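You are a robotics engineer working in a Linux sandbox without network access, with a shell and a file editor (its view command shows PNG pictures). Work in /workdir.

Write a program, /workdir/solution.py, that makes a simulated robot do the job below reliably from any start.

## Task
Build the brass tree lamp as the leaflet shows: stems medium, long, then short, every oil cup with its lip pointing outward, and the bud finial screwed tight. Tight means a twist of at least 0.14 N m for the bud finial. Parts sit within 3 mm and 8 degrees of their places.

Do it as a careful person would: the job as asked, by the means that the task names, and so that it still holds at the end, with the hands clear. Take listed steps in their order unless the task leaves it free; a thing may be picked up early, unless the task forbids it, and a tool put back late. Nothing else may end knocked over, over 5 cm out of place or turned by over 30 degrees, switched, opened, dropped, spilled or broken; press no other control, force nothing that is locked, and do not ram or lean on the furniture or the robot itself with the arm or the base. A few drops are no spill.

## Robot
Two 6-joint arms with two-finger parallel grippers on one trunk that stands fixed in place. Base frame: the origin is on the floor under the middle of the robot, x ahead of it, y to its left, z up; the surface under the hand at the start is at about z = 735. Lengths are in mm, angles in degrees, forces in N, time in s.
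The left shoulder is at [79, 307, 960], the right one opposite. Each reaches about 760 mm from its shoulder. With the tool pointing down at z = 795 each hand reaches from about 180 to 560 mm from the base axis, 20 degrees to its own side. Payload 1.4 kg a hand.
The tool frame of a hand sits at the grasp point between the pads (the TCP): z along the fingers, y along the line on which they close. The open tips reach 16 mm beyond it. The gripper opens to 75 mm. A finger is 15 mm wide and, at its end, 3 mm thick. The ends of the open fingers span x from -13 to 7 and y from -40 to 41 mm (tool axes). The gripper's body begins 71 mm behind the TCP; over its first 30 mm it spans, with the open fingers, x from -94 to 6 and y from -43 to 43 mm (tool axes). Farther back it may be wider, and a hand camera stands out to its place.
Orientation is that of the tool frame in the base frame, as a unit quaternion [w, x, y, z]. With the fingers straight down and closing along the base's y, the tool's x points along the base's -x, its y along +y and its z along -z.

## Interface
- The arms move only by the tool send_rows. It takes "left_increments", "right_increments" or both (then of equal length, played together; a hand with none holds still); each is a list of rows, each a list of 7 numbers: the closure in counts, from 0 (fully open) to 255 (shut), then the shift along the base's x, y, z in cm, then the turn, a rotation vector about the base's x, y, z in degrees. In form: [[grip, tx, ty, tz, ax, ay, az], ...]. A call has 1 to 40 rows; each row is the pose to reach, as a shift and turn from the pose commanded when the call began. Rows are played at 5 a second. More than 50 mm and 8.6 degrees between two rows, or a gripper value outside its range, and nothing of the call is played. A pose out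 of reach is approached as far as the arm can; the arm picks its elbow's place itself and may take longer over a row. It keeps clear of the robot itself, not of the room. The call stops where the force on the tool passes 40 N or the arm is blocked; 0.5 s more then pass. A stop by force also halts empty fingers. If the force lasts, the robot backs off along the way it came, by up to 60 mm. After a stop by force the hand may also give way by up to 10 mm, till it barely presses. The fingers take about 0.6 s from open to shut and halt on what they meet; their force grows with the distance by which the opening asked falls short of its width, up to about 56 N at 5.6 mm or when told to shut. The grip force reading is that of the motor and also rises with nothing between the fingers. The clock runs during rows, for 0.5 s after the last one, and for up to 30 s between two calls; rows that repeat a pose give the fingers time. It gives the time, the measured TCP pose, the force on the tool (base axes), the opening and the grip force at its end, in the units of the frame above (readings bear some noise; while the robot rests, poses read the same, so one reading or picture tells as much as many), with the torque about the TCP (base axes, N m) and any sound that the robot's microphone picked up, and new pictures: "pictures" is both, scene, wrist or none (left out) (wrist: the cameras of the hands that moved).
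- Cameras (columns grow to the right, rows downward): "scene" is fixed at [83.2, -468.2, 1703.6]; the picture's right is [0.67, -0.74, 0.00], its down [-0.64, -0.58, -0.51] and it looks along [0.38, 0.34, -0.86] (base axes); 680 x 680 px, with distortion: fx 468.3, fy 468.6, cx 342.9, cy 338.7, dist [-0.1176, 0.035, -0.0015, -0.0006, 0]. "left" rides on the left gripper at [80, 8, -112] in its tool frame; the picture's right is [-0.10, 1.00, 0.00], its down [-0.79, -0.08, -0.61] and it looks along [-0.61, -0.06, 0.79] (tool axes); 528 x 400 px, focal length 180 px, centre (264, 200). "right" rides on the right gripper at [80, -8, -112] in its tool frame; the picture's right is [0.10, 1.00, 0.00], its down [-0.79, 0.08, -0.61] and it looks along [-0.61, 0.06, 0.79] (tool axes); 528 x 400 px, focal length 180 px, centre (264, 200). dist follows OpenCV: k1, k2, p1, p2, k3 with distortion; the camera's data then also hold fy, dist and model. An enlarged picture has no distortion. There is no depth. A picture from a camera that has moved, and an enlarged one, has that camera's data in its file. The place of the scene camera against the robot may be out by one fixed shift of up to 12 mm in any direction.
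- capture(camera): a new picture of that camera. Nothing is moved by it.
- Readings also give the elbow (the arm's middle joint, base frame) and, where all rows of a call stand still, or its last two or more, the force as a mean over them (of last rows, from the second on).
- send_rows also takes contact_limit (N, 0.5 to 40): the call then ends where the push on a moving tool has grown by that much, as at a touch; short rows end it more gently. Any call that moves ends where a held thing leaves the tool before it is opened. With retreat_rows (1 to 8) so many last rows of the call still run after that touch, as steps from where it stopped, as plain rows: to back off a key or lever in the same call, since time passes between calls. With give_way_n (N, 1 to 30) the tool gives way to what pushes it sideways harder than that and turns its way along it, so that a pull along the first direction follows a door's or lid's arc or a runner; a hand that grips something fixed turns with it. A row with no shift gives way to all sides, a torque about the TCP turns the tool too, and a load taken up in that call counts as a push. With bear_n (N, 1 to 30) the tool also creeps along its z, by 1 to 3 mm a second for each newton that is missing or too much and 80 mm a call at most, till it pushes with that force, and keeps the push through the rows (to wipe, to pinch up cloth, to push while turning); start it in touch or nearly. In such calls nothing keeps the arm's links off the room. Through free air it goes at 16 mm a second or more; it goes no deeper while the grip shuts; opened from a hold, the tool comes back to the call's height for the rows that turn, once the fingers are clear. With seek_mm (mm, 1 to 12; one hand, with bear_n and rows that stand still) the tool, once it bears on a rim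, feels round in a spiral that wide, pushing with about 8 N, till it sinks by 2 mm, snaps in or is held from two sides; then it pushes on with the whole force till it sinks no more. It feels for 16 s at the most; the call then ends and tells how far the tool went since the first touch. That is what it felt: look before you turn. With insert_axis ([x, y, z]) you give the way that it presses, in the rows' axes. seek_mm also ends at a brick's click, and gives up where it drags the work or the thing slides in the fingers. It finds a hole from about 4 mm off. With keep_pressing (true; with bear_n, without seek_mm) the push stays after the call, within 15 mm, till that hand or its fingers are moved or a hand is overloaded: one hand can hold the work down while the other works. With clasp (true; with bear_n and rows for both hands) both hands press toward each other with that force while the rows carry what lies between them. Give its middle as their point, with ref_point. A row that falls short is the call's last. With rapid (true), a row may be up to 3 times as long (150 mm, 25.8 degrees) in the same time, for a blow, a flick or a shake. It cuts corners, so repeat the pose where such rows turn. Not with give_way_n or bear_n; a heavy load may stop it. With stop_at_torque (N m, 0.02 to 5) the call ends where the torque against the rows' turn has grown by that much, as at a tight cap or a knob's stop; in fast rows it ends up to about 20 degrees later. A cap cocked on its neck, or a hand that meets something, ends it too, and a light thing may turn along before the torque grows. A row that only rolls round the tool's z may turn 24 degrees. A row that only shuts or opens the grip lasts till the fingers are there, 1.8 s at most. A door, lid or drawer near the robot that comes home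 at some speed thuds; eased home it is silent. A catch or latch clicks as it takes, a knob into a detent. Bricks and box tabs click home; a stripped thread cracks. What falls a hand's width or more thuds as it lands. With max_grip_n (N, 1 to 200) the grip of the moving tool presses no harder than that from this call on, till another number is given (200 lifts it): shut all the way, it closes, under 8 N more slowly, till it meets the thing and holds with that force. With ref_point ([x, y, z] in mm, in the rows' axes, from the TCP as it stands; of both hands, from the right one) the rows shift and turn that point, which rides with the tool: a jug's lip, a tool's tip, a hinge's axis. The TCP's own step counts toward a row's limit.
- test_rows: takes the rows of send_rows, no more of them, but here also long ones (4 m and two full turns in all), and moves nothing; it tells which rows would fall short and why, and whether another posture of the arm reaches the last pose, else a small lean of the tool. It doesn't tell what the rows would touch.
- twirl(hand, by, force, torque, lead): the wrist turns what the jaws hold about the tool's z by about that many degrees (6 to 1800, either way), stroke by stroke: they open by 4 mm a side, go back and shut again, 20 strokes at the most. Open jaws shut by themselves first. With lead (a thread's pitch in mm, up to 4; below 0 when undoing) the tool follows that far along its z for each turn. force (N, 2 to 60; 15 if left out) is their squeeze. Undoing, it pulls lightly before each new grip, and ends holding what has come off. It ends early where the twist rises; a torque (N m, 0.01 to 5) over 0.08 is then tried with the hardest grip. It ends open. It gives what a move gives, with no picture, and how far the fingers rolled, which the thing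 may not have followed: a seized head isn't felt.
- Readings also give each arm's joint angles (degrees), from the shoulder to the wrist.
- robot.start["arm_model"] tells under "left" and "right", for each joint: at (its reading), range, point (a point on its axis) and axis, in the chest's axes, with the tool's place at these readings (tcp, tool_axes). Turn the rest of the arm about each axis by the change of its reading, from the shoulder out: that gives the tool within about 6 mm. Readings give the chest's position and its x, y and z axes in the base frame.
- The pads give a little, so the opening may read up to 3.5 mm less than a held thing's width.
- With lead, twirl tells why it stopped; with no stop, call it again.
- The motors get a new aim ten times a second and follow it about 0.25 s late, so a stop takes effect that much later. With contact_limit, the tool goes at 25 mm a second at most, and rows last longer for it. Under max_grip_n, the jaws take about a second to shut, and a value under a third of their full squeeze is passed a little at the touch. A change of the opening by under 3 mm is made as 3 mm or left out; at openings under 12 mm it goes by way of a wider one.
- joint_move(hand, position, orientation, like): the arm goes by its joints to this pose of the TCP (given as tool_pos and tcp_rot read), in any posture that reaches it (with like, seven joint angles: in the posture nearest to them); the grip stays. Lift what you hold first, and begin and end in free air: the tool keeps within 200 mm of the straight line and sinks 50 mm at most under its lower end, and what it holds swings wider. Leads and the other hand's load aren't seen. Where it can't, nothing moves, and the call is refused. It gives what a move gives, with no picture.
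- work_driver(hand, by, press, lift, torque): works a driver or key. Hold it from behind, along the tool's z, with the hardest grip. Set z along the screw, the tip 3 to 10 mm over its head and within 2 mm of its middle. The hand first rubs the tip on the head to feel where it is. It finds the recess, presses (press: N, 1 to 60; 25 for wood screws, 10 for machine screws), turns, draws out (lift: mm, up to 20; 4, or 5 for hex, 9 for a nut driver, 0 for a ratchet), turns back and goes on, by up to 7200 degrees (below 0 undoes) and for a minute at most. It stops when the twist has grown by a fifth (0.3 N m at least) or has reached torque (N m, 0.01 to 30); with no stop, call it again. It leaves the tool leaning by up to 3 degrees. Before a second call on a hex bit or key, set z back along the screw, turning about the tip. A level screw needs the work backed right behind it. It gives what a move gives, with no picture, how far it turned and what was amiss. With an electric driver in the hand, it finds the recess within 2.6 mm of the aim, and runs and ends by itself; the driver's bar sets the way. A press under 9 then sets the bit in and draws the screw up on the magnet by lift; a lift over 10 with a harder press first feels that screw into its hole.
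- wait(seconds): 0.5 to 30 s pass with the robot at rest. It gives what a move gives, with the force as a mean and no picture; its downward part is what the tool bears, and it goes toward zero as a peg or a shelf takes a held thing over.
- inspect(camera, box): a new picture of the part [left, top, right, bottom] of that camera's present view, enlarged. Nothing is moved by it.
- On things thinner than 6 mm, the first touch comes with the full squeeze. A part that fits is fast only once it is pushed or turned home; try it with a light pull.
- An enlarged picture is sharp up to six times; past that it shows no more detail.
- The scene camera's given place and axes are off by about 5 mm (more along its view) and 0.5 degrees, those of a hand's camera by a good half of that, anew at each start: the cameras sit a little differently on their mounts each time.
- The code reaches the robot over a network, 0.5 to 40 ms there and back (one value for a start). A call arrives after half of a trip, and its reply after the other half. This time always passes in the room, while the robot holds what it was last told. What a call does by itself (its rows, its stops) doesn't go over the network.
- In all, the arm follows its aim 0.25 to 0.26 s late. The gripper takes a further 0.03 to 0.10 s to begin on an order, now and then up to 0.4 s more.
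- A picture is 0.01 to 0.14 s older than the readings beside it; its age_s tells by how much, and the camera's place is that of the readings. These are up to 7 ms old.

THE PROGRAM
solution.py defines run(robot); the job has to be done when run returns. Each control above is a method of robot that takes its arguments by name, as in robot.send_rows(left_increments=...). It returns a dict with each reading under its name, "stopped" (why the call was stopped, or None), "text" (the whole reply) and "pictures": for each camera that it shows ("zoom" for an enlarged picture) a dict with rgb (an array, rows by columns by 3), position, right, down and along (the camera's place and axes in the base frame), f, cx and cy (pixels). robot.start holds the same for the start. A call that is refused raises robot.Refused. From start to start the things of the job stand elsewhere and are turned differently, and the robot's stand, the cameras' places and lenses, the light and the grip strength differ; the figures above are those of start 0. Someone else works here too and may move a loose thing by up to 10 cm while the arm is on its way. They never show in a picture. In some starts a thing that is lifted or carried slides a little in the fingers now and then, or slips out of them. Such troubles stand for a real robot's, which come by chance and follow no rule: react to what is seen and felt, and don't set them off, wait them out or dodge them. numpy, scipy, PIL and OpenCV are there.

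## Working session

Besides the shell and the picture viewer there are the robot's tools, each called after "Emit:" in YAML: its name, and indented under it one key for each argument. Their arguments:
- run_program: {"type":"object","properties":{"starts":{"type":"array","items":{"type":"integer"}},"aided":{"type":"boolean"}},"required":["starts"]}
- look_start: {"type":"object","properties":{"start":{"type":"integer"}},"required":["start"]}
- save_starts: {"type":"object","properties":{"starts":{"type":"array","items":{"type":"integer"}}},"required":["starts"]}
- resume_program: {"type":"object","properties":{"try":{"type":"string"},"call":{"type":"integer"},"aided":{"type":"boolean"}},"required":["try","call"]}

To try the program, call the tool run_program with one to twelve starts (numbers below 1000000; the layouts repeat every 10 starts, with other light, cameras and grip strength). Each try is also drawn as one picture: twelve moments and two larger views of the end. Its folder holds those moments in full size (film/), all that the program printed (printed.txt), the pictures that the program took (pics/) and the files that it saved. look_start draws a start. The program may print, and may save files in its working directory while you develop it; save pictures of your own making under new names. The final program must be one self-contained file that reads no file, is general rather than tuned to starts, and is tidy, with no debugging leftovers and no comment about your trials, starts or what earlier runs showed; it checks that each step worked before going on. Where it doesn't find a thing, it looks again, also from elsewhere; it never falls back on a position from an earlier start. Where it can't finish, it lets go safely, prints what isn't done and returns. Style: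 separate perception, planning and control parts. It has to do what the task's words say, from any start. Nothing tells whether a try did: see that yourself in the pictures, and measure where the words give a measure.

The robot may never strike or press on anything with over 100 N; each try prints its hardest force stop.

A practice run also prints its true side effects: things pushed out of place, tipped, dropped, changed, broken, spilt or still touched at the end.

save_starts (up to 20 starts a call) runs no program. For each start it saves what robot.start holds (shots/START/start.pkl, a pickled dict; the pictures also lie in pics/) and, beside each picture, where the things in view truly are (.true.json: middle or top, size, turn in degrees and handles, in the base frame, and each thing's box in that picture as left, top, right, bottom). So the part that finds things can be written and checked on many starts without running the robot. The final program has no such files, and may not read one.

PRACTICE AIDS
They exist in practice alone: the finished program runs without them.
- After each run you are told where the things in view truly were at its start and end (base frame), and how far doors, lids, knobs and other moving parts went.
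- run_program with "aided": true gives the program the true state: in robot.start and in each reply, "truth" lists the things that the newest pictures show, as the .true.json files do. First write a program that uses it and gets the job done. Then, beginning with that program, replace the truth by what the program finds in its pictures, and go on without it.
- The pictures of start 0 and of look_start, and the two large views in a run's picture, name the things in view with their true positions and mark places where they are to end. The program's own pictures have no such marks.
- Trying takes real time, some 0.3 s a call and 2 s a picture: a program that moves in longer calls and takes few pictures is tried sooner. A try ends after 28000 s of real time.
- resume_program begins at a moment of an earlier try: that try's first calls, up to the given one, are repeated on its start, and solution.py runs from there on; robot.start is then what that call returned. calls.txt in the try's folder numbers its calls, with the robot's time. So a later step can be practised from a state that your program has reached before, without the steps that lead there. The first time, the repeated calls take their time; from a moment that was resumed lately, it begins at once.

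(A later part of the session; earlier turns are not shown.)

```bash
cd /workdir; cat dev/src/e_control.py dev/src/f_job.py
```

```text
# ======================================================================================
# Control: one arm with its gripper and camera
# ======================================================================================

ROWS_PER_SECOND = 5
WRIST_STIFFNESS = 0.14  # N m for each degree by which the hand trails its aim


class Setback(Exception):
    """A step did not work out; the job looks again and goes on from what it finds."""


def camera_pose(shot):
    axes = np.array([shot["right"], shot["down"], shot["along"]]).T
    return make_pose(Rotation.from_matrix(axes).as_matrix(), shot["position"])


class Arm:
    """Plays paths of joints as rows, works the gripper and takes pictures."""

    def __init__(self, robot, side):
        self.robot, self.side, self.reply = robot, side, robot.start
        self.commanded = self.read_pose
        self.read_mount = invert(self.commanded) @ camera_pose(robot.start["pictures"][side])
        shoulder = np.r_[robot.start["arm_model"][side]["point"][0][:2], robot.start["chest position"][2]]
        self.model = ArmModel(shoulder, self.read_mount)
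        self.closure, self.squeeze = 0.0, 200.0
        self.held = self.in_hand = self.taken_from = None

    def reading(self, name):
        return np.asarray(self.reply[f"{self.side}_{name}"], float)

    @property
    def read_pose(self):
        return make_pose(Rotation.from_quat(np.roll(self.reading("tcp_rot"), -1)).as_matrix(), self.reading("tool_pos"))

    @property
    def joints(self):
        return self.model.read_joints(self.read_pose)

    @property
    def aim(self):
        return self.model.read_joints(self.commanded)

    @property
    def tool(self):
        return self.model.tool(self.joints)

    @property
    def opening(self):
        return float(self.reading("gripper_width"))

    @property
    def load(self):
        """The held part, where it is thought to be."""
        return Body.of(self.held, self.tool @ self.in_hand)

    def shells(self, joints):
        shells = self.model.shells(joints, self.opening)
        return shells + [(shells[0][0] @ self.in_hand, self.held.shell)] if self.held else shells

    @property
    def lag(self):
        """The twist from the aim to the tool. The joints are soft, so it tells of loads and touches."""
        return twist_between(self.commanded, self.read_pose)

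    @property
    def twist(self):
        """The torque against a clockwise turn: the mean of what the motors and the soft wrist tell, as each is rough."""
        return (self.reading("moment")[2] + WRIST_STIFFNESS * self.lag[2]) / 2

    def play(self, rows_of_joints, **options):
        """Sends one row for each posture; gives why the robot stopped early, or None."""
        poses = self.model.read_pose(np.asarray(rows_of_joints))
        for first in range(0, len(poses), 40):
            batch = poses[first:first + 40]
            twists = twist_between(self.commanded, batch)
            rows = np.c_[np.full(len(twists), self.closure), twists[:, 3:] / 10, twists[:, :3]]
            try:
                self.reply = self.robot.send_rows(**{f"{self.side}_increments": rows.tolist()}, pictures="none",
                                                  max_grip_n=self.squeeze, **options)
            except self.robot.Refused as refusal:
                raise Setback(f"the robot refused a move: {refusal}") from refusal
            stopped = self.reply["stopped"] or ("out of reach" if "out of reach" in self.reply["text"] else None)
            self.commanded = self.read_pose if stopped else batch[-1]
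            if self.held and (self.opening < 10 or "left the tool" in (stopped or "")):
                kind, self.held = self.held, None
                raise Setback(f"the {kind.name} slipped out of the fingers")
            if stopped:
                return stopped
        return None

    def trust_reading(self):
        """With an empty hand in free air, a lag means that the robot aims elsewhere than was reckoned."""
        if not self.held and (norm(self.lag[3:]) > 2.8 or norm(self.lag[:3]) > 0.9):
            self.commanded = nudge(self.commanded, 0.8 * self.lag)

    def follow(self, path, speed=170.0, **options):
        """Moves along a path of joints at that speed (mm/s), easing in and out."""
        dense = np.vstack([np.linspace(a, b, int(np.abs(a - b).max()) + 2) for a, b in zip(path, path[1:])])
        poses = self.model.read_pose(dense)
        steps = twist_between(poses[:-1], poses[1:])
        turns = np.maximum(norm(steps[:, :3]), np.abs(np.diff(dense, axis=0)).max(1) * 0.8)
        effort = np.r_[0, np.cumsum(np.maximum(norm(steps[:, 3:]) * ROWS_PER_SECOND / speed, turns / 7.8) + 1e-9)]
        count = int(effort[-1]) + 2
        pace = np.minimum(np.minimum(np.arange(count) + 0.5, np.arange(count)[::-1] + 0.5), 1.0)
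        marks = np.cumsum(pace) / pace.sum() * effort[-1]
        return self.play(np.stack([np.interp(marks, effort, column) for column in dense.T], 1), **options)

    def _move_through(self, path, speed, **options):
        if self.model.leeway(path).min() < min(self.model.leeway(path[0]), 0) - 0.5:
            raise Setback("a pose is out of reach")
        return self.follow(path, speed, **options)

    def aim_at(self, tool, speed, **options):
        """Moves the aim of the tool to a pose in a straight line."""
        return self._move_through(straight_path(self.model, self.model.tool(self.aim), tool), speed, **options)

    def slide(self, tool, speed=90.0, **options):
        """Moves the tool to a pose in a straight line; the arm's droop under a load is made up for."""
        droop = twist_between(self.model.tool(self.aim), self.tool) if self.held else np.zeros(6)
        return self.aim_at(nudge(tool, -droop), speed, **options)

    def shift_aim(self, twist, speed):
        return self.aim_at(nudge(self.model.tool(self.aim), twist), speed)

    def push(self, way, speed):
        """Moves the aim along a way; gives how far the tool came along it."""
        start = self.tool
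        self.shift_aim(np.r_[0, 0, 0, way], speed)
        return (self.tool - start)[:3, 3] @ way / norm(way)

    def swing(self, point, angle, sink=0.0, **options):
        """Turns the aim about the upright line through the point, and lowers it on the way."""
        shares = np.linspace(0, 1, int(abs(angle) / 3) + 2)
        tools = shift(0.0, 0.0, -sink * shares) @ turn_about(point, angle * shares) @ self.model.tool(self.aim)
        return self._move_through(self.model.joints_for(tools), 90.0, **options)

    def relax(self):
        """Hands the load over to what it rests on, so that the hand will not spring up when it opens."""
        self.aim_at(self.tool, 25.0)
        if norm(self.lag[3:]) > 2:
            self.aim_at(self.tool, 25.0)

    def set_opening(self, opening):
        """The fingers go to this opening during the next move."""
        self.closure = float(np.clip(255 * (1 - opening / MAX_OPENING), 0, 255))

    def open(self, opening):
        self.set_opening(opening)
        self.held = None
        self.play([self.aim] * 2)

    def shut(self, squeeze):
        self.closure, self.squeeze = 255.0, squeeze
        self.play([self.aim] * 3)

    def shoot(self, window=None):
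        """A picture of the whole view or of a window in it, as (rgb, focal length, centre, joints)."""
        if window is None:
            shot = self.robot.capture(camera=self.side)["pictures"][self.side]
        else:
            shot = self.robot.inspect(camera=self.side, box=[int(edge) for edge in window])["pictures"]["zoom"]
        joints = self.model.read_joints(camera_pose(shot) @ invert(self.read_mount))
        return np.asarray(shot["rgb"]), shot["f"], (shot["cx"] - 0.5, shot["cy"] - 0.5), joints


# ======================================================================================
# The job: looking, handling and building
# ======================================================================================

VIEW_SIZE, VIEW_FOCAL = np.array([528, 400]), 180.0
CARRY_SQUEEZE = 25.0
SCREW_SQUEEZE = 45.0
SCREW_OPENING = 44.0
SEATING_TORQUE = 0.15
AIMED_TWIST, LEAST_TWIST = 0.30, 0.22
MOST_TRIES = 10
TRAVEL_FLOOR = 800.0
ROOMY_WAYS = [(45.0, 0), (30.0, 0)]
TIGHT_WAYS = [(30.0, 40), (20.0, 40), (12.0, 60)]
PARTS_BOARD_LOOKS = [(-30, -90, -15), (-30, 70, 20), (-120, 0, 0)]
WORK_BOARD_LOOKS = [(-70, 60, -10), (-50, -130, 20), (70, -150, -15), (100, -20, -25), (90, 110, 20)]
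HOVER_GAP = 10.0
IN_HAND_SPREAD = (3, 3, 3, 1.5, 1.5, 1.5)
CUP_OVER_LAMP_SPREAD = (2, 2, 0.4, 1.5, 1.5, 1.5)


class Workshop:
    """Both arms and the scene: moves the arms through free air and keeps the scene up to date."""

    def __init__(self, robot):
        self.arms = self.builder, self.helper = Arm(robot, "right"), Arm(robot, "left")
        self.scene = Scene()
        self.last_seen = np.array([480.0, 0.0, BOARD_Z])
        self.false_alarms = []

    def other(self, arm):
        return self.helper if arm is self.builder else self.builder

    @property
    def loads(self):
        return [arm.load for arm in self.arms if arm.held]

    def brass(self, *but):
        """All the brass that is known, but for these bodies."""
        return [body for body in self.scene.lamp + self.scene.loose if body not in but]

    def missing(self):
        """The kinds of the parts whose places are not known."""
        kinds = list(KIT)
        for body in self.scene.fitted + self.scene.loose + self.loads:
            kinds.remove(body.kind)
        return kinds

    def lose(self, part):
        """Notes that a loose part has to be looked for again."""
        self.scene.loose.remove(part)
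        self.last_seen = part.middle

    def other_clusters(self, arm):
        other = self.other(arm)
        return [clustered(np.vstack([apply(pose, shell.points) for pose, shell in other.shells(other.joints)]), 60.0)]

    def follow_free_way(self, arm, goal, attempts):
        """Takes the arm to a posture, by the first of the attempts (room, scatter) that finds a way; tells if one did."""
        for room, scatter in attempts:
            obstacles = self.scene.obstacles(floor=TRAVEL_FLOOR - room / 2, others=self.other_clusters(arm))
            path = plan_travel(arm.model, obstacles, arm.aim, goal, arm.shells, room, scatter)
            if path is not None:
                stopped = arm.follow(path)
                if stopped:
                    raise Setback(f"the {arm.side} arm stopped on its way: {stopped}")
                arm.trust_reading()
                return True
        return False

    def reaches(self, arm, goal, beside_other=False):
        """The same, with the other arm making way if it has to, unless the arm is to work beside it."""
        if arm.model.leeway(goal) < 0:
            return False
        room = Obstacles([], self.other_clusters(arm)[0]).clearance(arm.shells(goal[None]), 60.0)[0]
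        if room < 60 and not beside_other:
            self.park(self.other(arm))
        if self.follow_free_way(arm, goal, ROOMY_WAYS):
            return True
        if not beside_other:
            self.park(self.other(arm))
        return self.follow_free_way(arm, goal, TIGHT_WAYS)

    def travel(self, arm, tool):
        if not self.reaches(arm, arm.model.joints_for(tool)):
            raise Setback(f"no free way for the {arm.side} arm")

    def park(self, arm):
        goal = np.array([15.0 if arm is self.helper else -25.0, -15, 95, 65, 0, 0])
        if np.abs(arm.aim - goal).max() > 3:
            self.follow_free_way(arm, goal, ROOMY_WAYS + TIGHT_WAYS)

    def withdraw(self, arm):
        """Backs the open hand off what it has let go."""
        arm.slide(shift(clear_way(arm.model, self.scene.obstacles(), arm.tool, arm.opening)) @ arm.tool)

    def view(self, arm, target, azimuth, pitch, distance, roll=None, beside_other=False):
        """Brings the arm's camera to bear on the target; tells whether it could."""
        others = self.other_clusters(arm) if beside_other else []
        toward = (arm.model.shoulder - self.other(arm).model.shoulder)[:3, 3] / 20
        obstacles = self.scene.obstacles(floor=TRAVEL_FLOOR + 15, others=others + [other + toward for other in others])
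        goal = plan_view(arm.model, obstacles, arm.aim, target, azimuth, pitch, distance, roll)
        return goal is not None and self.reaches(arm, goal, beside_other)

    def picture(self, arm, points=None, spread=FIXED):
        """A picture that frames the points, or of the whole view."""
        window = None
        if points is not None:
            local = apply(invert(arm.model.camera(arm.joints)), points)
            pixels = (VIEW_SIZE / 2 + VIEW_FOCAL * local[:, :2] / np.maximum(local[:, 2:], 20)).clip(0, VIEW_SIZE)
            size = np.round(VIEW_SIZE * np.clip(((np.ptp(pixels, axis=0) + 24) / VIEW_SIZE).max(), 0.25, 0.6))
            corner = np.round((pixels.max(0) + pixels.min(0) - size) / 2).clip(0, VIEW_SIZE - size)
            window = np.r_[corner, corner + size]
        rgb, focal, centre, joints = arm.shoot(window)
        other = self.other(arm)
        hand = [item for item in hand_shells(arm.model.tool(joints), arm.opening) if item[1] is not CAMERA]
        picture = Picture(rgb, focal, centre, Body([], arm.model.camera(joints), spread),
                          hand, other.model.shells(other.joints, other.opening), self.scene.ledges)
        picture.joints = joints
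        return picture

    def find_mount(self, arm):
        """Measures where the camera sits against the fingers."""
        best = 0.0
        for y, azimuth in ((-40, 0), (-100, -30), (40, 30)):
            tool = shift(300, arm.model.shoulder[1, 3] + y, 900) @ tool_attitude(azimuth, -12.0)
            self.travel(arm, tool)
            rgb, focal, centre, _ = arm.shoot((172, 140, 356, 280))
            picture = Picture(rgb, focal, centre, Body([], arm.read_mount, (0.2, 0.2, 0.2, 3, 3, 3)))
            match = find_mount(picture, arm.opening)
            if match > best:
                best, arm.model.mount = match, picture.eye.pose
            if best > 0.8:
                break

    def learn_posture(self, arm, board=None):
        """Measures where the arm's camera truly is, against the boards and the foot, and refines its model.

        board: one that is to be searched for first, because the model may still be far out. Gives the picture.
        """
        picture = self.picture(arm, spread=(2.5,) * 3 + (15,) * 3 if board else (0.6,) * 3 + (4,) * 3)
        if board:
            found = find_board(picture, 2 * board.pieces[0].max(0)[:2], board.pose[1, 3])
            if found is None:
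                return picture
            picture.eye.pose = board.pose @ invert(found) @ picture.eye.pose
        scene = self.scene
        marks = scene.boards + [Body.of(FOOT, foot.pose, (0, 0, 0, 1.5, 1.5, 0)) for foot in scene.lamp[:1]]
        fit([picture], marks, (10, 8, 6, 4, 3, 2, 2) if board else (4, 3, 2, 2), scene.fitted + scene.loose + self.loads)
        if max(mark.match for mark in marks) > 0.55:
            arm.model.learn(picture.joints, picture.eye.pose, picture.eye.covariance)
        if scene.foot and arm is self.builder and min(marks[0].match, marks[-1].match) > 0.6:
            scene.move_lamp((marks[-1].pose - scene.foot.pose)[:3, 3] / 2)
        return picture

    def mind_strays(self, picture):
        """Notes brass that no known part accounts for, so that the arms keep off it till it is examined."""
        scene = self.scene
        unseen = picture.mask([scene.leaflet]) | picture.screened()
        unseen |= cv2.dilate(picture.mask(self.brass() + self.loads), np.ones((15, 15), np.uint8))
        for blob in brass_blobs(picture, unseen, [], scene.zone):
            log('STRAY', blob.spot, 'area %.0f cut %.1f scale %.2f' % (blob.area, blob.cut, blob.scale))  #dbg
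            noted = [stray.mean(0) for stray in scene.strays] + self.false_alarms
            steep = angle_between(picture.eye.pose[:3, 3] - blob.spot, UP) < 62
            if steep and blob.area > 600 and blob.scale > 0.55 and all(norm((blob.spot - spot)[:2]) > 35 for spot in noted):
                points = np.vstack([picture.on_plane(blob.pixels, BOARD_Z + height) for height in (5, 15, 25)])
                scene.strays.append(thinned(points, 6.0))
                show('stray', picture, self.brass())  #dbg

    def examine_strays(self):
        while self.scene.strays:
            spot = self.scene.strays[-1].mean(0)
            if not self.examine(spot, 150):
                self.false_alarms.append(spot)
            self.scene.strays.pop()

    def measure_board(self, arm, size, near_y, eye_spread):
        """Finds a board for the first time."""
        for azimuth, pitch in ((0, 25), (25, 30), (-25, 30), (0, 40)):
            target = np.array([480.0, near_y, BOARD_Z])
            if self.view(arm, target, bearing(target - arm.model.shoulder[:3, 3]) + azimuth, pitch, 430):
                picture = self.picture(arm, spread=eye_spread)
                found = find_board(picture, size, near_y)
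                if found is not None:
                    board = board_body(size, found, (0, 0, 4, 20, 20, 0))
                    fit([picture], [board] + self.scene.boards, (12, 10, 8, 6, 4, 3, 2, 2), self.scene.lamp)
                    if board.match > 0.5:
                        return board_body(size, board.pose)
        raise Setback("a board is not to be seen")

    def calibrate(self, arm, board):
        """Looks at the board from several sides, to learn how far the arm's readings are out."""
        for azimuth, pitch, distance, roll in ((0, 25, 430, 0), (-30, 35, 420, 45), (-25, 50, 380, -30),
                                               (0, 55, 400, 0), (30, 50, 380, 30), (35, 30, 420, -45)):
            if self.view(arm, board.pose[:3, 3], azimuth, pitch, distance, roll):
                self.learn_posture(arm, board)
        if len(arm.model.sightings) < 4:
            raise Setback(f"the {arm.side} camera does not see its board well")

    def find_foot(self):
        """Finds the lamp foot on the work board, or finds it again."""
        scene, arm = self.scene, self.builder
        start = scene.foot.pose if scene.foot else scene.work_board.pose @ shift(0, 50, 0)
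        for azimuth in (0, -30, 30):
            if self.view(arm, start[:3, 3], azimuth, 40, 400):
                picture = self.picture(arm)
                foot = Body.of(FOOT, start, (0, 0, 0, 20, 20, 0))
                foot.pose = shift(board_shift(picture, foot, 110)) @ foot.pose
                clutter = [Body.of(part.kind, foot.pose @ invert(start) @ part.pose) for part in scene.fitted]
                fit([picture], [foot], (6, 4, 3), clutter)
                fit([self.picture(arm, foot.points)], [foot], (8, 5, 3, 3), clutter)
                if foot.match > 0.55:
                    scene.foot = scene.foot or Body.of(FOOT, foot.pose)
                    scene.move_lamp((foot.pose - scene.foot.pose)[:3, 3])
                    return
        raise Setback("the lamp foot is not to be seen")

    def get_bearings(self):
        scene, builder, helper = self.scene, self.builder, self.helper
        scene.work_board = scene.parts_board = scene.foot = None
        self.find_mount(builder)
        self.find_mount(helper)
        scene.work_board = self.measure_board(builder, WORK_BOARD, builder.model.shoulder[1, 3], (2, 2, 0.5, 5, 5, 12))
        self.calibrate(builder, scene.work_board)
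        self.find_foot()
        self.park(helper)
        scene.parts_board = self.measure_board(builder, PARTS_BOARD, scene.work_board.pose[1, 3] + 560, (0.2,) * 3 + (1.0,) * 3)
        self.calibrate(helper, scene.parts_board)

    def identify(self, *picture_sets):
        """Looks for the parts that are missing, in sets of pictures that show different places."""
        scene, wanted, findings = self.scene, self.missing(), []
        if not wanted:
            return []
        for pictures in picture_sets:
            known = self.brass() + self.loads + [bodies[0] for bodies in findings]
            findings += find_parts(pictures, wanted, known, [scene.leaflet], scene.support, scene.zone)
        found = assign_kinds(findings, wanted)
        scene.loose += found
        [show('find', p, found, scene.lamp) for ps in picture_sets for p in ps]  #dbg
        [log('  found', b.kind.name, b.middle, 'tilt %.0f yaw %.0f match %.2f' % (tilt_of(b.pose), bearing(b.pose[:3, 0]), b.match)) for b in found]  #dbg
        return found

    def arm_for(self, point):
        return self.helper if point[1] > self.scene.parts_board.pose[1, 3] - 230 else self.builder

    def glance(self, point, azimuth, pitch, distance, radius):
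        """A picture, if one can be had, of what lies within the radius round a point."""
        arm = self.arm_for(point)
        if not self.view(arm, point, bearing(point - arm.model.shoulder[:3, 3]) + azimuth, pitch, distance):
            return []
        self.learn_posture(arm)
        return [self.picture(arm, ring(radius, 0, 12) + point)]

    def survey(self):
        """Looks over both boards and round them, and takes stock afresh."""
        scene, picture_sets = self.scene, []
        for board, looks in ((scene.parts_board, PARTS_BOARD_LOOKS), (scene.work_board, WORK_BOARD_LOOKS)):
            picture_sets.append([picture for x, y, azimuth in looks
                                 for picture in self.glance((board.pose @ shift(x, y, 0))[:3, 3], azimuth, 22, 340, 150)])
        scene.loose = []
        self.identify(*picture_sets)

    def examine(self, point, radius):
        """Looks afresh, from two sides, at what lies round a point; gives the parts that it newly finds."""
        pictures = [picture for azimuth in (-35, 35) for picture in self.glance(point, azimuth, 28, 170 + radius, radius)]
        self.forget_absent(pictures)
        return self.identify(pictures)

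    def confirm(self, part):
        """Looks closely at a part that was found from afar."""
        self.scene.loose.remove(part)
        self.examine(part.middle, part.kind.radius + 20)
        if part.kind in self.missing() and all(norm(part.middle - other.middle) > 22 for other in self.scene.loose):
            self.scene.loose.append(part)

    def forget_absent(self, pictures):
        """Drops the loose parts that the pictures show not to be in their places."""
        for part in list(self.scene.loose):
            others = self.brass(part) + self.loads
            views = [picture for picture in pictures if picture.clear_view(part, others) > 0.7]
            if views and max(measured(view, part, 8, resting_spread(part.pose), others).match for view in views) < 0.45:
                self.scene.loose.remove(part)

    def search(self, kind):
        """Looks where a part was last seen, then farther and farther off, till none of that kind is missing."""
        near = np.r_[self.last_seen[:2], BOARD_Z]
        spots = apply(self.scene.work_board.pose, box((-130, 90), np.arange(-260, 700, 170), [0]))
        for spot in [near] + sorted(spots, key=lambda spot: norm(spot - near)):
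            if kind in self.missing():
                for part in self.examine(spot, 150):
                    if part in self.scene.loose:
                        self.confirm(part)
```

```bash
cd /workdir; cat dev/src/d_planning.py
```

```text
# ======================================================================================
# Planning: the work place, grasps, moves, views and paths
# ======================================================================================

CLEAR_ENOUGH = 14.0
LEAST_ROOM = -1.0
HOVER_Z = 850.0
STOP_COST = 7.0
CHANCE = np.random.default_rng(0)
GRIP_POINT = np.array([-3.0, 0.0, 7.5])
AROUND = np.arange(0.0, 360.0, 10.0)
LEANS = np.array([8, 16, 24, 32, 39, 45, 51, 54, 57, 60, 66, 74, 82.0])
PITCHES = np.concatenate([np.r_[-90, -LEANS[::-1], 0, LEANS] + half for half in (0, 180)])


class Obstacles:
    """What an arm has to stay clear of: convex solids, and clusters of points on smaller things."""

    def __init__(self, solids, clusters):
        self.solids, self.clusters = solids, clusters
        self.centres = (clusters.max(1) + clusters.min(1)) / 2
        self.radii = norm(clusters - self.centres[:, None]).max(1)

    def clearance(self, shells, enough=CLEAR_ENOUGH):
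        """The least distance, up to enough, for each of many postures given as (poses, Shell) pairs."""
        least = np.full(len(shells[0][0]), enough)
        for poses, shell in shells:
            live = np.flatnonzero(least > -5)
            middles, radius = apply(poses[live], shell.middle[None])[:, 0], shell.radius + enough
            for solid in self.solids:
                rows = live[solid.distance(middles) < radius]
                least[rows] = np.minimum(least[rows], solid.distance(apply(poses[rows], shell.points)).min(1))
            rows, columns = np.nonzero((cdist(middles, self.centres) < radius + self.radii) & (least[live, None] > -5))
            rows = live[rows]
            local = ((self.centres[columns] - poses[rows, :3, 3])[:, None] @ poses[rows, :3, :3])[:, 0]
            for solid in shell.solids:
                near = solid.distance(local) - self.radii[columns] < least[rows]
                frames = poses[rows[near]]
                points = (self.clusters[columns[near]] - frames[:, None, :3, 3]) @ frames[:, :3, :3]
                np.minimum.at(least, rows[near], solid.distance(points).min(1))
        return least

    def blocking(self, eyes, target):
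        """How many clusters lie on the line of sight from each eye to the target."""
        rays, offsets = eyes - target, self.centres - target
        along = rays / norm(rays)[:, None] @ offsets.T
        across = np.sqrt(np.maximum(norm(offsets) ** 2 - along ** 2, 0))
        return ((along > 35) & (along < norm(rays)[:, None]) & (across < self.radii + 8)).sum(1)


class Scene:
    """What is known of the work place."""

    def __init__(self):
        self.work_board = self.parts_board = self.foot = None
        self.loose, self.fitted = [], []
        self.strays, self.failed_grasps = [], []

    @property
    def boards(self):
        return [board for board in (self.work_board, self.parts_board) if board is not None]

    @property
    def lamp(self):
        return [self.foot] + self.fitted if self.foot else []

    @property
    def pegs(self):
        return apply(self.work_board.pose, np.c_[PEGS, np.zeros(len(PEGS))])

    @property
    def zone(self):
        """Where loose parts can be."""
        return Convex(apply(self.work_board.pose, box((-260, 235), (-380, 765), (-60, 100))))

    @property
    def leaflet(self):
        return Body([np.vstack([box([x], (-235, 235), [z]) for x, z in ((122, -12), (122, 40), (235, 290))])],
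                    self.parts_board.pose)

    @property
    def ledges(self):
        """The boards as solids that hide what lies on the table behind them."""
        return [Convex(apply(board.pose, np.vstack([board.pieces[0] - depth * UP for depth in (1.5, 20)])))
                for board in self.boards]

    def edge_distance(self, point):
        """How far the point lies outside the nearest board; negative over one."""
        return min((np.abs(apply(invert(board.pose), point[None])[0]) - board.pieces[0].max(0))[:2].max()
                   for board in self.boards)

    def support(self, point):
        return BOARD_Z if self.edge_distance(point) < 0 else TABLE_Z

    def settled(self, part):
        """A copy of the part that rests exactly on the table or a board, if it is that near to one."""
        gap = part.points[:, 2].min() - self.support(part.middle)
        return Body.of(part.kind, shift(0, 0, -gap * (abs(gap) < 6)) @ part.pose)

    def furniture(self, floor):
        """Solids for the table (filled up to the floor height), the robot's stand and all round the boards."""
        pieces = [box((-500, 1500), (-1500, 1500), (0, floor)), box((-500, 165), (-700, 700), (0, 900))]
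        pieces += [box((-100, 140), (y - 55, y + 55), (0, 1010)) for y in (-300, 300)]
        pieces += [apply(board.pose, np.vstack([board.pieces[0], board.pieces[0] - 50 * UP])) for board in self.boards]
        if self.foot is None:
            pieces.append(box((370, 1500), (-1500, 1500), (0, 1000)))
        else:
            behind = box((232, 900), (-1000, 1500), (-100, 300))
            leaflet = np.vstack([box((116, 300), (330, 770), [-15]), box((215, 300), (330, 770), [290])])
            beside = box((-260, 300), (750, 1200), (-100, 100))
            pieces += [apply(self.work_board.pose, piece) for piece in (behind, leaflet, beside)]
        return [Convex(piece) for piece in pieces]

    def obstacles(self, without=None, floor=TABLE_Z, others=()):
        clusters = [CUP.clusters[:0], *others, *map(clustered, self.strays)]
        clusters += [apply(body.pose, body.kind.clusters) for body in self.lamp + self.loose if body is not without]
        if self.work_board is not None:
            clusters += [clustered(np.vstack([ring(3.5, z, 4) for z in (4, 8, 12)])) + peg for peg in self.pegs]
        return Obstacles(self.furniture(floor), np.concatenate(clusters))

    def finished(self):
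        """The scene as it would be with the whole lamp built, and the loose parts still where they are."""
        scene = copy.copy(self)
        scene.fitted = [Body.of(kind, self.seat(kind)) for kind in STACK]
        scene.fitted += [Body.of(CUP, socket) for crown in scene.fitted for socket in sockets_of(crown)]
        return scene

    def on_rod(self, kind):
        return next((body for body in self.fitted if body.kind is kind), None)

    def near_rod(self, point):
        return self.foot is not None and norm((point - self.foot.pose[:3, 3])[:2]) < 30

    def round_rod(self, part):
        """Whether the rod goes through a part that is held."""
        return self.near_rod(part.middle) and part.pose[2, 3] < self.foot.pose[2, 3] + ROD_HEIGHT

    def cups_on(self, crown):
        """The cup in each of the crown's sockets, or None."""
        return [next((cup for cup in self.fitted if cup.kind is CUP and norm(cup.pose[:3, 3] - socket[:3, 3]) < 20), None)
                for socket in sockets_of(crown)]

    def move_lamp(self, way):
        for body in self.lamp:
            body.pose = shift(way) @ body.pose

    def move_crown(self, crown, rotation):
        """Gives the crown another attitude; its cups go with it."""
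        change = make_pose(rotation, crown.pose[:3, 3]) @ invert(crown.pose)
        for body in filter(None, [*self.cups_on(crown), crown]):
            body.pose = change @ body.pose

    def seat(self, kind):
        """Where a part of the stack belongs on the rod."""
        height = COLLAR_HEIGHT + sum(below.height for below in STACK[:STACK.index(kind)])
        return self.foot.pose @ shift(0, 0, height) @ turn("z", CROWN_YAW.get(kind, 0.0))


def sockets_of(crown):
    """The poses of a crown's cups, each with its lip outward."""
    count = crown.kind.folds if crown.kind.reach else 0
    return [crown.pose @ turn("z", 360.0 * k / count) @ shift(crown.kind.reach, 0, SOCKET_FLOOR) for k in range(count)]


def sits_well(part, pose):
    """Whether a part that is measured at the pose is in its place on the lamp."""
    error = twist_between(part.pose, pose)
    if part.kind is CUP:
        return norm(error[:2]) < 6 and abs(error[2]) < 5.5 and norm(error[3:5]) < 4 and abs(error[5]) < 3.5
    return norm(error[3:5]) < 7 and abs(error[5]) < 6


class Grasps:
    """All the grasps of one kind of part, as a table of tool poses in the part's frame.

    Rows go round the part's axis. Columns pitch the hand against that axis; the last two take the part by its ends.
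    """

    def __init__(self, kind):
        self.kind = kind
        across = shift(0, 0, kind.grip_height) @ tool_attitude(0.0, PITCHES)
        by_ends = shift(kind.middle) @ tool_attitude(0.0, 90.0) @ turn("z", [90.0, -90.0])
        self.poses = turn("z", AROUND)[:, None] @ np.concatenate([across, by_ends]) @ shift(-GRIP_POINT)
        self.widths = np.tile(np.r_[[kind.grip_width] * len(PITCHES), kind.height, kind.height], (len(AROUND), 1))
        self.openings = np.minimum(self.widths + 15, MAX_OPENING)
        extras = Obstacles([], kind.extra_clusters)
        room = np.min([extras.clearance(hand_shells(self.poses.reshape(-1, 4, 4), openings.ravel()))
                       for openings in (self.openings, self.widths)], 0)
        self.costs = crowding_cost(room).reshape(self.widths.shape) / 2
        self.costs[:, -2:] += 4 if 90 in kind.tilts else np.inf

    def merged(self, costs):
        """Each grasp's least cost among those that the part's symmetry makes equal to it."""
        if self.kind.reversible:
            across = np.roll(costs[:, :-2], len(PITCHES) // 2, 1)
            costs = np.minimum(costs, np.hstack([across, costs[:, :-3:-1]]))
        folds = self.kind.folds or len(AROUND)
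        return np.tile(costs.reshape(folds, -1, costs.shape[1]).min(0), (folds, 1))


def hover_height(pose):
    """The height at which the hand waits over a part at this pose."""
    return max(HOVER_Z, pose[2, 3] + 65)


def grip_z(tools):
    return apply(tools, GRIP_POINT[None])[..., 0, 2]


def raised(tools, height):
    """The tool poses lifted till their grip points are at that height at least."""
    return shift(0.0, 0.0, np.maximum(height - grip_z(tools), 0)) @ tools


def crowding_cost(clearance, least=LEAST_ROOM):
    room = np.maximum(clearance - least, 0)
    return np.where(room > 0, 60 / (room + 2) - 60 / (CLEAR_ENOUGH - least + 2), np.inf)


@functools.cache
def grasps_of(kind):
    return Grasps(kind)


def tool_costs(model, obstacles, tools, openings, heights, least_room=LEAST_ROOM):
    """How awkward each tool pose is, the way up through the heights (of the grip point) included."""
    heights = (0, *heights, min(heights) - 22, min(heights) - 44, min(heights) - 66)
    joints = np.array([model.joints_for(raised(tools, height)) for height in heights])
    leeway = model.leeway(joints).min(0)
    room = np.where(leeway > least_room + 3, CLEAR_ENOUGH, least_room)
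    for level in joints:
        live = room > least_room
        room[live] = np.minimum(room[live], obstacles.clearance(model.shells(level[live], openings[live])))
    posture = np.nan_to_num((joints[0, :, 4] / 60) ** 2 + (joints[0, :, 5] / 120) ** 2)
    return crowding_cost(room, least_room) + 12 / np.clip(leeway, 0.5, 15) + posture + 8 * np.abs(tools[:, 2, 1])


def grasp_costs(model, obstacles, kind, pose, heights=None, slant=np.eye(4)):
    """The table of costs for holding a part at that pose with each of its grasps.

    A cup is hard to measure from the side, so grasps that bring the camera low cost more for it.
    """
    grasps = grasps_of(kind)
    tools = pose @ grasps.poses @ slant
    live = np.isfinite(grasps.costs).any(0) & (np.abs(tools[..., 2, 1]) < 0.55) & (tools[..., 2, 2] < 0.1)
    costs = np.full(live.shape, np.inf)
    costs[live] = tool_costs(model, obstacles, tools[live], grasps.openings[live], heights or [hover_height(pose)])
    grazing = np.degrees(np.arcsin(-tools[..., 2, 0].clip(-1, 0))) - 33
    return costs + 0.3 * np.maximum(grazing, 0) * (kind is CUP)


def fitting_costs(model, obstacles, kind, pose, heights):
    """The same for fitting a part. Grasps from which the camera cannot look under it cost more."""
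    camera_rise = (pose @ grasps_of(kind).poses)[..., 2, 0]
    blind = 8 * np.maximum(camera_rise, 0) if kind is CUP else 60 * np.maximum(camera_rise + 0.4, 0)
    return 2 * grasp_costs(model, obstacles, kind, pose, heights) + blind


def picking_costs(model, obstacles, part):
    """The same for taking a part, with the table of grasps: where it is hard to get at, they may slant a little."""
    grasps = grasps_of(part.kind)
    slants, tables = [np.eye(4)], [grasp_costs(model, obstacles, part.kind, part.pose) + grasps.costs]
    if tables[0].min() > 10 and norm(part.middle - model.shoulder[:3, 3]) < 720:
        for twist in box((-5, 0, 5), (-3, 0, 3), (-5, 0, 5)):
            slants.append(nudge(shift(GRIP_POINT), np.r_[twist, 0, 0, 0]) @ shift(-GRIP_POINT))
            costs = grasp_costs(model, obstacles, part.kind, part.pose, slant=slants[-1])
            tables.append(costs + grasps.costs + norm(twist) / 3)
    return np.min(tables, 0), grasps.poses @ np.array(slants)[np.argmin(tables, 0)]


class Move:
    """One arm takes the part with a grasp, and carries it to a stop on the way or, with none, to its goal.

    falls: the part is meant to tip over when it is let go at the stop.
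    """

    def __init__(self, arm, part, grasp, index, cost, stop, falls=False):
        grasps = grasps_of(part.kind)
        self.arm, self.part, self.grasp, self.cost, self.stop, self.falls = arm, part, grasp, cost, stop, falls
        self.width, self.opening = grasps.widths[index], grasps.openings[index]


def free_spots(scene, obstacles, kind, arms, margin):
    """Places, well apart, with level room for a part; those handy for all the arms come first."""
    table_end = scene.work_board.pose[1, 3] - TABLE_END
    spots = box(np.arange(280, 560, 12.0), np.arange(table_end + kind.radius + 60, 300, 12.0), [BOARD_Z])
    room = (cdist(spots[:, :2], obstacles.centres[:, :2]) - obstacles.radii / 2).min(1) - kind.radius
    reach = cdist(spots[:, :2], [arm.model.shoulder[:2, 3] for arm in arms])
    awkward = (((reach - 390) / 90) ** 2).max(1) - np.minimum(room, 90) / 25
    chosen = []
    for index in np.argsort(awkward):
        spot, edge = spots[index], scene.edge_distance(spots[index])
        level = edge < -margin or edge > kind.radius + 8
        if room[index] > 15 and level and all(norm(spot - other) > 70 for other in chosen):
            chosen.append(spot)
            yield np.r_[spot[:2], scene.support(spot)]


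def resting_at(kind, attitudes, spot):
    """The poses in which a part, turned like the attitudes, rests with its middle over the spot."""
    centred = shift(-apply(attitudes, kind.middle[None])[..., 0, :]) @ attitudes
    return shift(spot - UP * apply(centred, kind.corners)[..., 2:].min(-2)) @ centred


def nearest_equal(kind, pose, actual):
    """Of the poses that the part's symmetry makes equal to this one, the nearest to the actual pose."""
    equals = kind.equals(pose)
    return equals[np.argmin(norm(twist_between(actual, equals)))]


def upright_stops(scene, obstacles, part, arms):
    """Stops at which the part stands, as (pose, {arm: table of costs})."""
    kind, merged = part.kind, grasps_of(part.kind).merged
    spots = list(itertools.islice(free_spots(scene, obstacles, kind, arms, 20), 12))
    for spot in spots[:2] + [spot for spot in spots[2:] if spot[2] == BOARD_Z][:2]:
        tables = {arm: grasp_costs(arm.model, obstacles, kind, shift(spot)) for arm in arms}
        for row in range(len(AROUND) // kind.folds if kind.folds else 1):
            yield shift(spot) @ turn("z", AROUND[row]), {arm: merged(np.roll(tables[arm], -row, 0)) for arm in arms}


def lying_stops(scene, obstacles, part, arms):
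    """Stops at which the part lies as it does now, but in a better place and direction."""
    kind, merged = part.kind, grasps_of(part.kind).merged
    for spot in itertools.islice(free_spots(scene, obstacles, kind, arms, 40), 1):
        outward = bearing(spot - arms[-1].model.shoulder[:3, 3]) - bearing(part.pose[:3, 2])
        for angle in np.arange(0, 180 if kind.reversible else 360, 45):
            pose = resting_at(kind, turn("z", outward + angle) @ part.pose, spot)
            yield pose, {arm: merged(grasp_costs(arm.model, obstacles, kind, pose)) for arm in arms}


def plan_tipping(scene, cup, picks, holds):
    """The cheapest move that lays an upturned cup on its side, from where it falls onto its foot or its flank."""
    obstacles, moves = scene.obstacles(cup), []
    tools = tool_attitude(AROUND[::2, None], np.arange(-50, 60, 6.0)).reshape(-1, 4, 4)
    for arm, costs in picks.items():
        spots = list(itertools.islice(free_spots(scene, obstacles, CUP, [arm], 50), 2))
        bests = [(row, column) for column in range(costs.shape[1]) for row in np.argsort(costs[:, column])[:3]]
        for index, spot, fall in itertools.product(bests, spots, (2, 12)):
            grasp = holds[arm][index]
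            attitudes = tools @ invert(grasp)
            attitudes = attitudes[(tilt_of(attitudes) < 104) & (attitudes[:, 2, 0] > -0.3)]
            if np.isfinite(costs[index]) and len(attitudes):
                poses = resting_at(CUP, attitudes, spot + fall * UP)
                openings = np.full(len(poses), CUP.grip_width + 16)
                total = tool_costs(arm.model, obstacles, poses @ grasp, openings, [HOVER_Z]) + tilt_of(poses) / 4
                total += costs[index] + fall / 2
                moves.append(Move(arm, cup, grasp, index, total.min(), poses[np.argmin(total)], falls=True))
    return min((move for move in moves if np.isfinite(move.cost)), key=lambda move: move.cost, default=None)


def plan_move(scene, part, goal_costs, builder, helper, early=False):
    """The first move of the cheapest chain of moves to a goal at which the builder's grasps cost so much.

    early: the part is to wait at a stop that stays within reach when the lamp is built.
    """
    kind, grasps = part.kind, grasps_of(part.kind)
    arms = [builder] if part.middle[1] < scene.parts_board.pose[1, 3] - 330 else [builder, helper]
    picks, holds = {}, {}
    for arm in arms:
        picks[arm], holds[arm] = picking_costs(arm.model, scene.obstacles(part), part)
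        tools = part.pose @ holds[arm]
        for failed in scene.failed_grasps:
            alike = (norm(tools[..., :3, :3] - failed[:3, :3]).sum(-1) < 0.9) & (norm((tools - failed)[..., :3, 3]) < 30)
            picks[arm] += 5 * alike
    if kind is CUP and tilt_of(part.pose) > 120:
        return plan_tipping(scene, part, picks, holds)
    never = np.full(goal_costs.shape, np.inf)
    to_goal = {builder: grasps.merged(goal_costs), helper: never}
    by_stops = {arm: never for arm in arms}
    next_stop = {arm: np.zeros(goal_costs.shape, int) for arm in arms}
    stops, least = [], min(pick.min() for pick in picks.values()) + goal_costs.min()

    def cheapest():
        moves = []
        for arm in arms:
            for ahead in [by_stops[arm]] + ([] if early else [to_goal[arm]]):
                costs = picks[arm] + ahead
                index = np.unravel_index(np.argmin(costs), costs.shape)
                if np.isfinite(costs[index]):
                    stop = stops[next_stop[arm][index]][0] if ahead is by_stops[arm] else None
                    moves.append(Move(arm, part, holds[arm][index], index, costs[index], stop))
        return min(moves, key=lambda move: move.cost, default=None)

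    for more_stops in (upright_stops, lying_stops)[:2 if tilt_of(part.pose) > 30 else 1]:
        move = cheapest()
        if move is not None and move.cost <= least + STOP_COST * (2 if stops else 1):
            break
        stops += more_stops(scene, (scene.finished() if early else scene).obstacles(part), part, arms)
        for _, (number, (pose, tables)) in itertools.product(range(2), enumerate(stops)):
            rest = min((tables[arm] + grasps.costs + np.minimum(to_goal[arm], by_stops[arm])).min() for arm in arms)
            for arm in arms:
                costs = tables[arm] + rest + STOP_COST * (1 if tilt_of(pose) < 1 else 1.5)
                next_stop[arm][costs < by_stops[arm]] = number
                by_stops[arm] = np.minimum(by_stops[arm], costs)
    return cheapest()


def best_placing(model, obstacles, poses, in_hand, opening, heights=(HOVER_Z,)):
    """Of several poses for a held part, the one that the arm reaches best; None if it reaches none."""
    tools = poses @ invert(in_hand)
    costs = tool_costs(model, obstacles, tools, np.full(len(tools), opening), heights, least_room=-2.5)
    return poses[np.argmin(costs)] if np.isfinite(costs.min()) else None


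def turning_range(model, obstacles, tool, point, opening):
    """The least and the greatest angle by which the hand can swing about the upright line through the point."""
    angles = np.arange(-180, 181, 3.0)
    joints = model.joints_for(turn_about(point, angles) @ tool)
    free = model.leeway(joints) > 3
    free[free] = obstacles.clearance(model.shells(joints[free], opening)) > 1
    barred = np.r_[-183, angles[~free], 183]
    return min(barred[barred <= 0].max() + 3, 0), max(barred[barred >= 0].min() - 3, 0)


def plan_stroke(model, obstacles, finial, opening, like=None):
    """The widest clockwise swing of a hand that holds the standing finial, as (first tool pose, angle).

    like: a tool pose whose pitch is to be kept.
    """
    strokes, point = [], finial.pose[:3, 3] + FINIAL.grip_height * UP
    for pitch in (12, 16, 20, 24, 28, 34, 42) if like is None else [180 - tilt_of(like)]:
        tool = shift(point) @ tool_attitude(bearing(point - model.shoulder[:3, 3]), pitch) @ shift(-GRIP_POINT)
        least, greatest = turning_range(model, obstacles, tool, point, opening)
        strokes.append((turn_about(point, greatest) @ tool, greatest - least))
    return max(strokes, key=lambda stroke: stroke[1])


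def plan_view(model, obstacles, joints, target, azimuth, pitch, distance, roll=None):
    """Joints that show the target in the camera's free field, seen as nearly as may be from that way and distance."""
    grid = np.array(list(itertools.product((0, 15, -15, 30, -30, 50, -50, 75, -75), (0, 10, -10, 20, -20, 35),
                                           (1, 0.8, 1.25, 1.6), (0, 30, -30, 60, -60, 90, -90), (10, 22))))
    side, rise, stretch, spin, aim = grid.T
    rays = tool_attitude(azimuth + side, pitch + rise)
    tools = (shift(target) @ rays @ shift(0.0, 0.0, -distance * stretch) @ turn("z", spin + (roll or 0))
             @ turn("y", aim) @ shift(-model.mount[:3, 3]))
    options = model.joints_for(tools)
    costs = ((side / 25) ** 2 + (rise / 14) ** 2 + (np.log(stretch) / 0.3) ** 2
             + (spin / (80 if roll is None else 25)) ** 2 + np.nan_to_num(np.abs(options - joints).max(1)) / 100)
    ranked = [i for i in np.argsort(costs) if model.leeway(options[i]) > 4]
    for batch in np.array_split(ranked, len(ranked) // 100 + 1):
        if len(batch):
            room = obstacles.clearance(model.shells(options[batch], MAX_OPENING))
            total = costs[batch] + obstacles.blocking(model.camera(options[batch])[:, :3, 3], target) / 2
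            if room.max() >= CLEAR_ENOUGH:
                return options[batch[np.argmin(np.where(room >= CLEAR_ENOUGH, total, np.inf))]]
    return None


def straight_path(model, start, end, step=5.0):
    """Joints along the straight way between two tool poses."""
    twist = twist_between(start, end)
    shares = np.linspace(0, 1, int(max(norm(twist[3:]), 4 * norm(twist[:3])) / step) + 2)
    return model.joints_for(np.array([nudge(start, twist * share) for share in shares]))


def clear_way(model, obstacles, tool, opening):
    """The shift by which an open hand best gets clear of what is between its fingers."""
    back, level = -tool[:3, 2], -heading(bearing(tool[:3, 1]) - 90)
    ways = [60 * back, 60 * UP + 30 * back, 45 * UP, 45 * UP + 45 * level, 20 * UP + 60 * level]
    paths = [straight_path(model, tool, shift(way) @ tool) for way in ways]
    rooms = [obstacles.clearance(model.shells(path, opening)).clip(-3, 6).mean() if model.leeway(path[1:]).min() > 1 else -9
             for path in paths]
    return ways[np.argmax(np.round(rooms, 1))]


def via_postures(model, end):
    """Postures through which the arm may come to, or leave, the end of a path."""
    tool = model.tool(end)
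    backed = [model.joints_for(shift(way) @ tool)
              for way in (50 * UP, 110 * UP, 200 * UP, -60 * tool[:3, 2], -130 * tool[:3, 2])]
    folded = [np.r_[end[0], lean, elbow, wrist, end[4:] * share]
              for lean, elbow, wrist in ((-10, 85, 55), (-15, 110, 70), (-25, 80, 45)) for share in (1, 0)]
    aside = [posture + [swing, 0, 0, 0, 0, 0] for posture in (end, backed[0], backed[3], backed[4]) for swing in (-14, 14)]
    return backed + folded + aside


def plan_travel(model, obstacles, start, goal, shells, room, scatter=0):
    """A path of joints that keeps that much room, less near its ends; None if there is no way.

    shells(joints) tells the solids of the arm and of what it holds.
    scatter: how many postures are drawn by chance round each end, besides the usual ones.
    """
    nodes = [node for end in (start, goal) for node in via_postures(model, end)]
    nodes += [end + CHANCE.normal(size=6) * spread for end in (start, goal) for spread in np.linspace(4, 25, scatter)]
    nodes = np.array([node for node in nodes if model.leeway(node) > 2])
    nodes = [start, goal, *nodes[obstacles.clearance(shells(nodes), room) > min(room, 30) / 3]]
    ends = model.tool(np.array([start, goal]))[:, :3, 3]
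    room_at_ends = obstacles.clearance(shells(np.array([start, goal])), room)

    def is_free(a, b):
        joints = np.linspace(a, b, int(np.abs(a - b).max() / 2) + 2)
        wanted = (room_at_ends + cdist(model.tool(joints)[:, :3, 3], ends) * room / 250).min(1)
        return (obstacles.clearance(shells(joints), room) > np.minimum(wanted, room) - 2).all()

    queue, done = [(0.0, 0.0, [0])], set()
    while queue:
        _, length, route = heapq.heappop(queue)
        last = route[-1]
        if last in done or (last != 0 and not is_free(nodes[route[-2]], nodes[last])):
            continue
        if last == 1:
            return np.array([nodes[i] for i in route])
        done.add(last)
        for i in set(range(len(nodes))) - done:
            longer = length + np.abs(nodes[i] - nodes[last]).max() + 5
            heapq.heappush(queue, (longer + np.abs(nodes[i] - goal).max(), longer, route + [i]))
    return None
```

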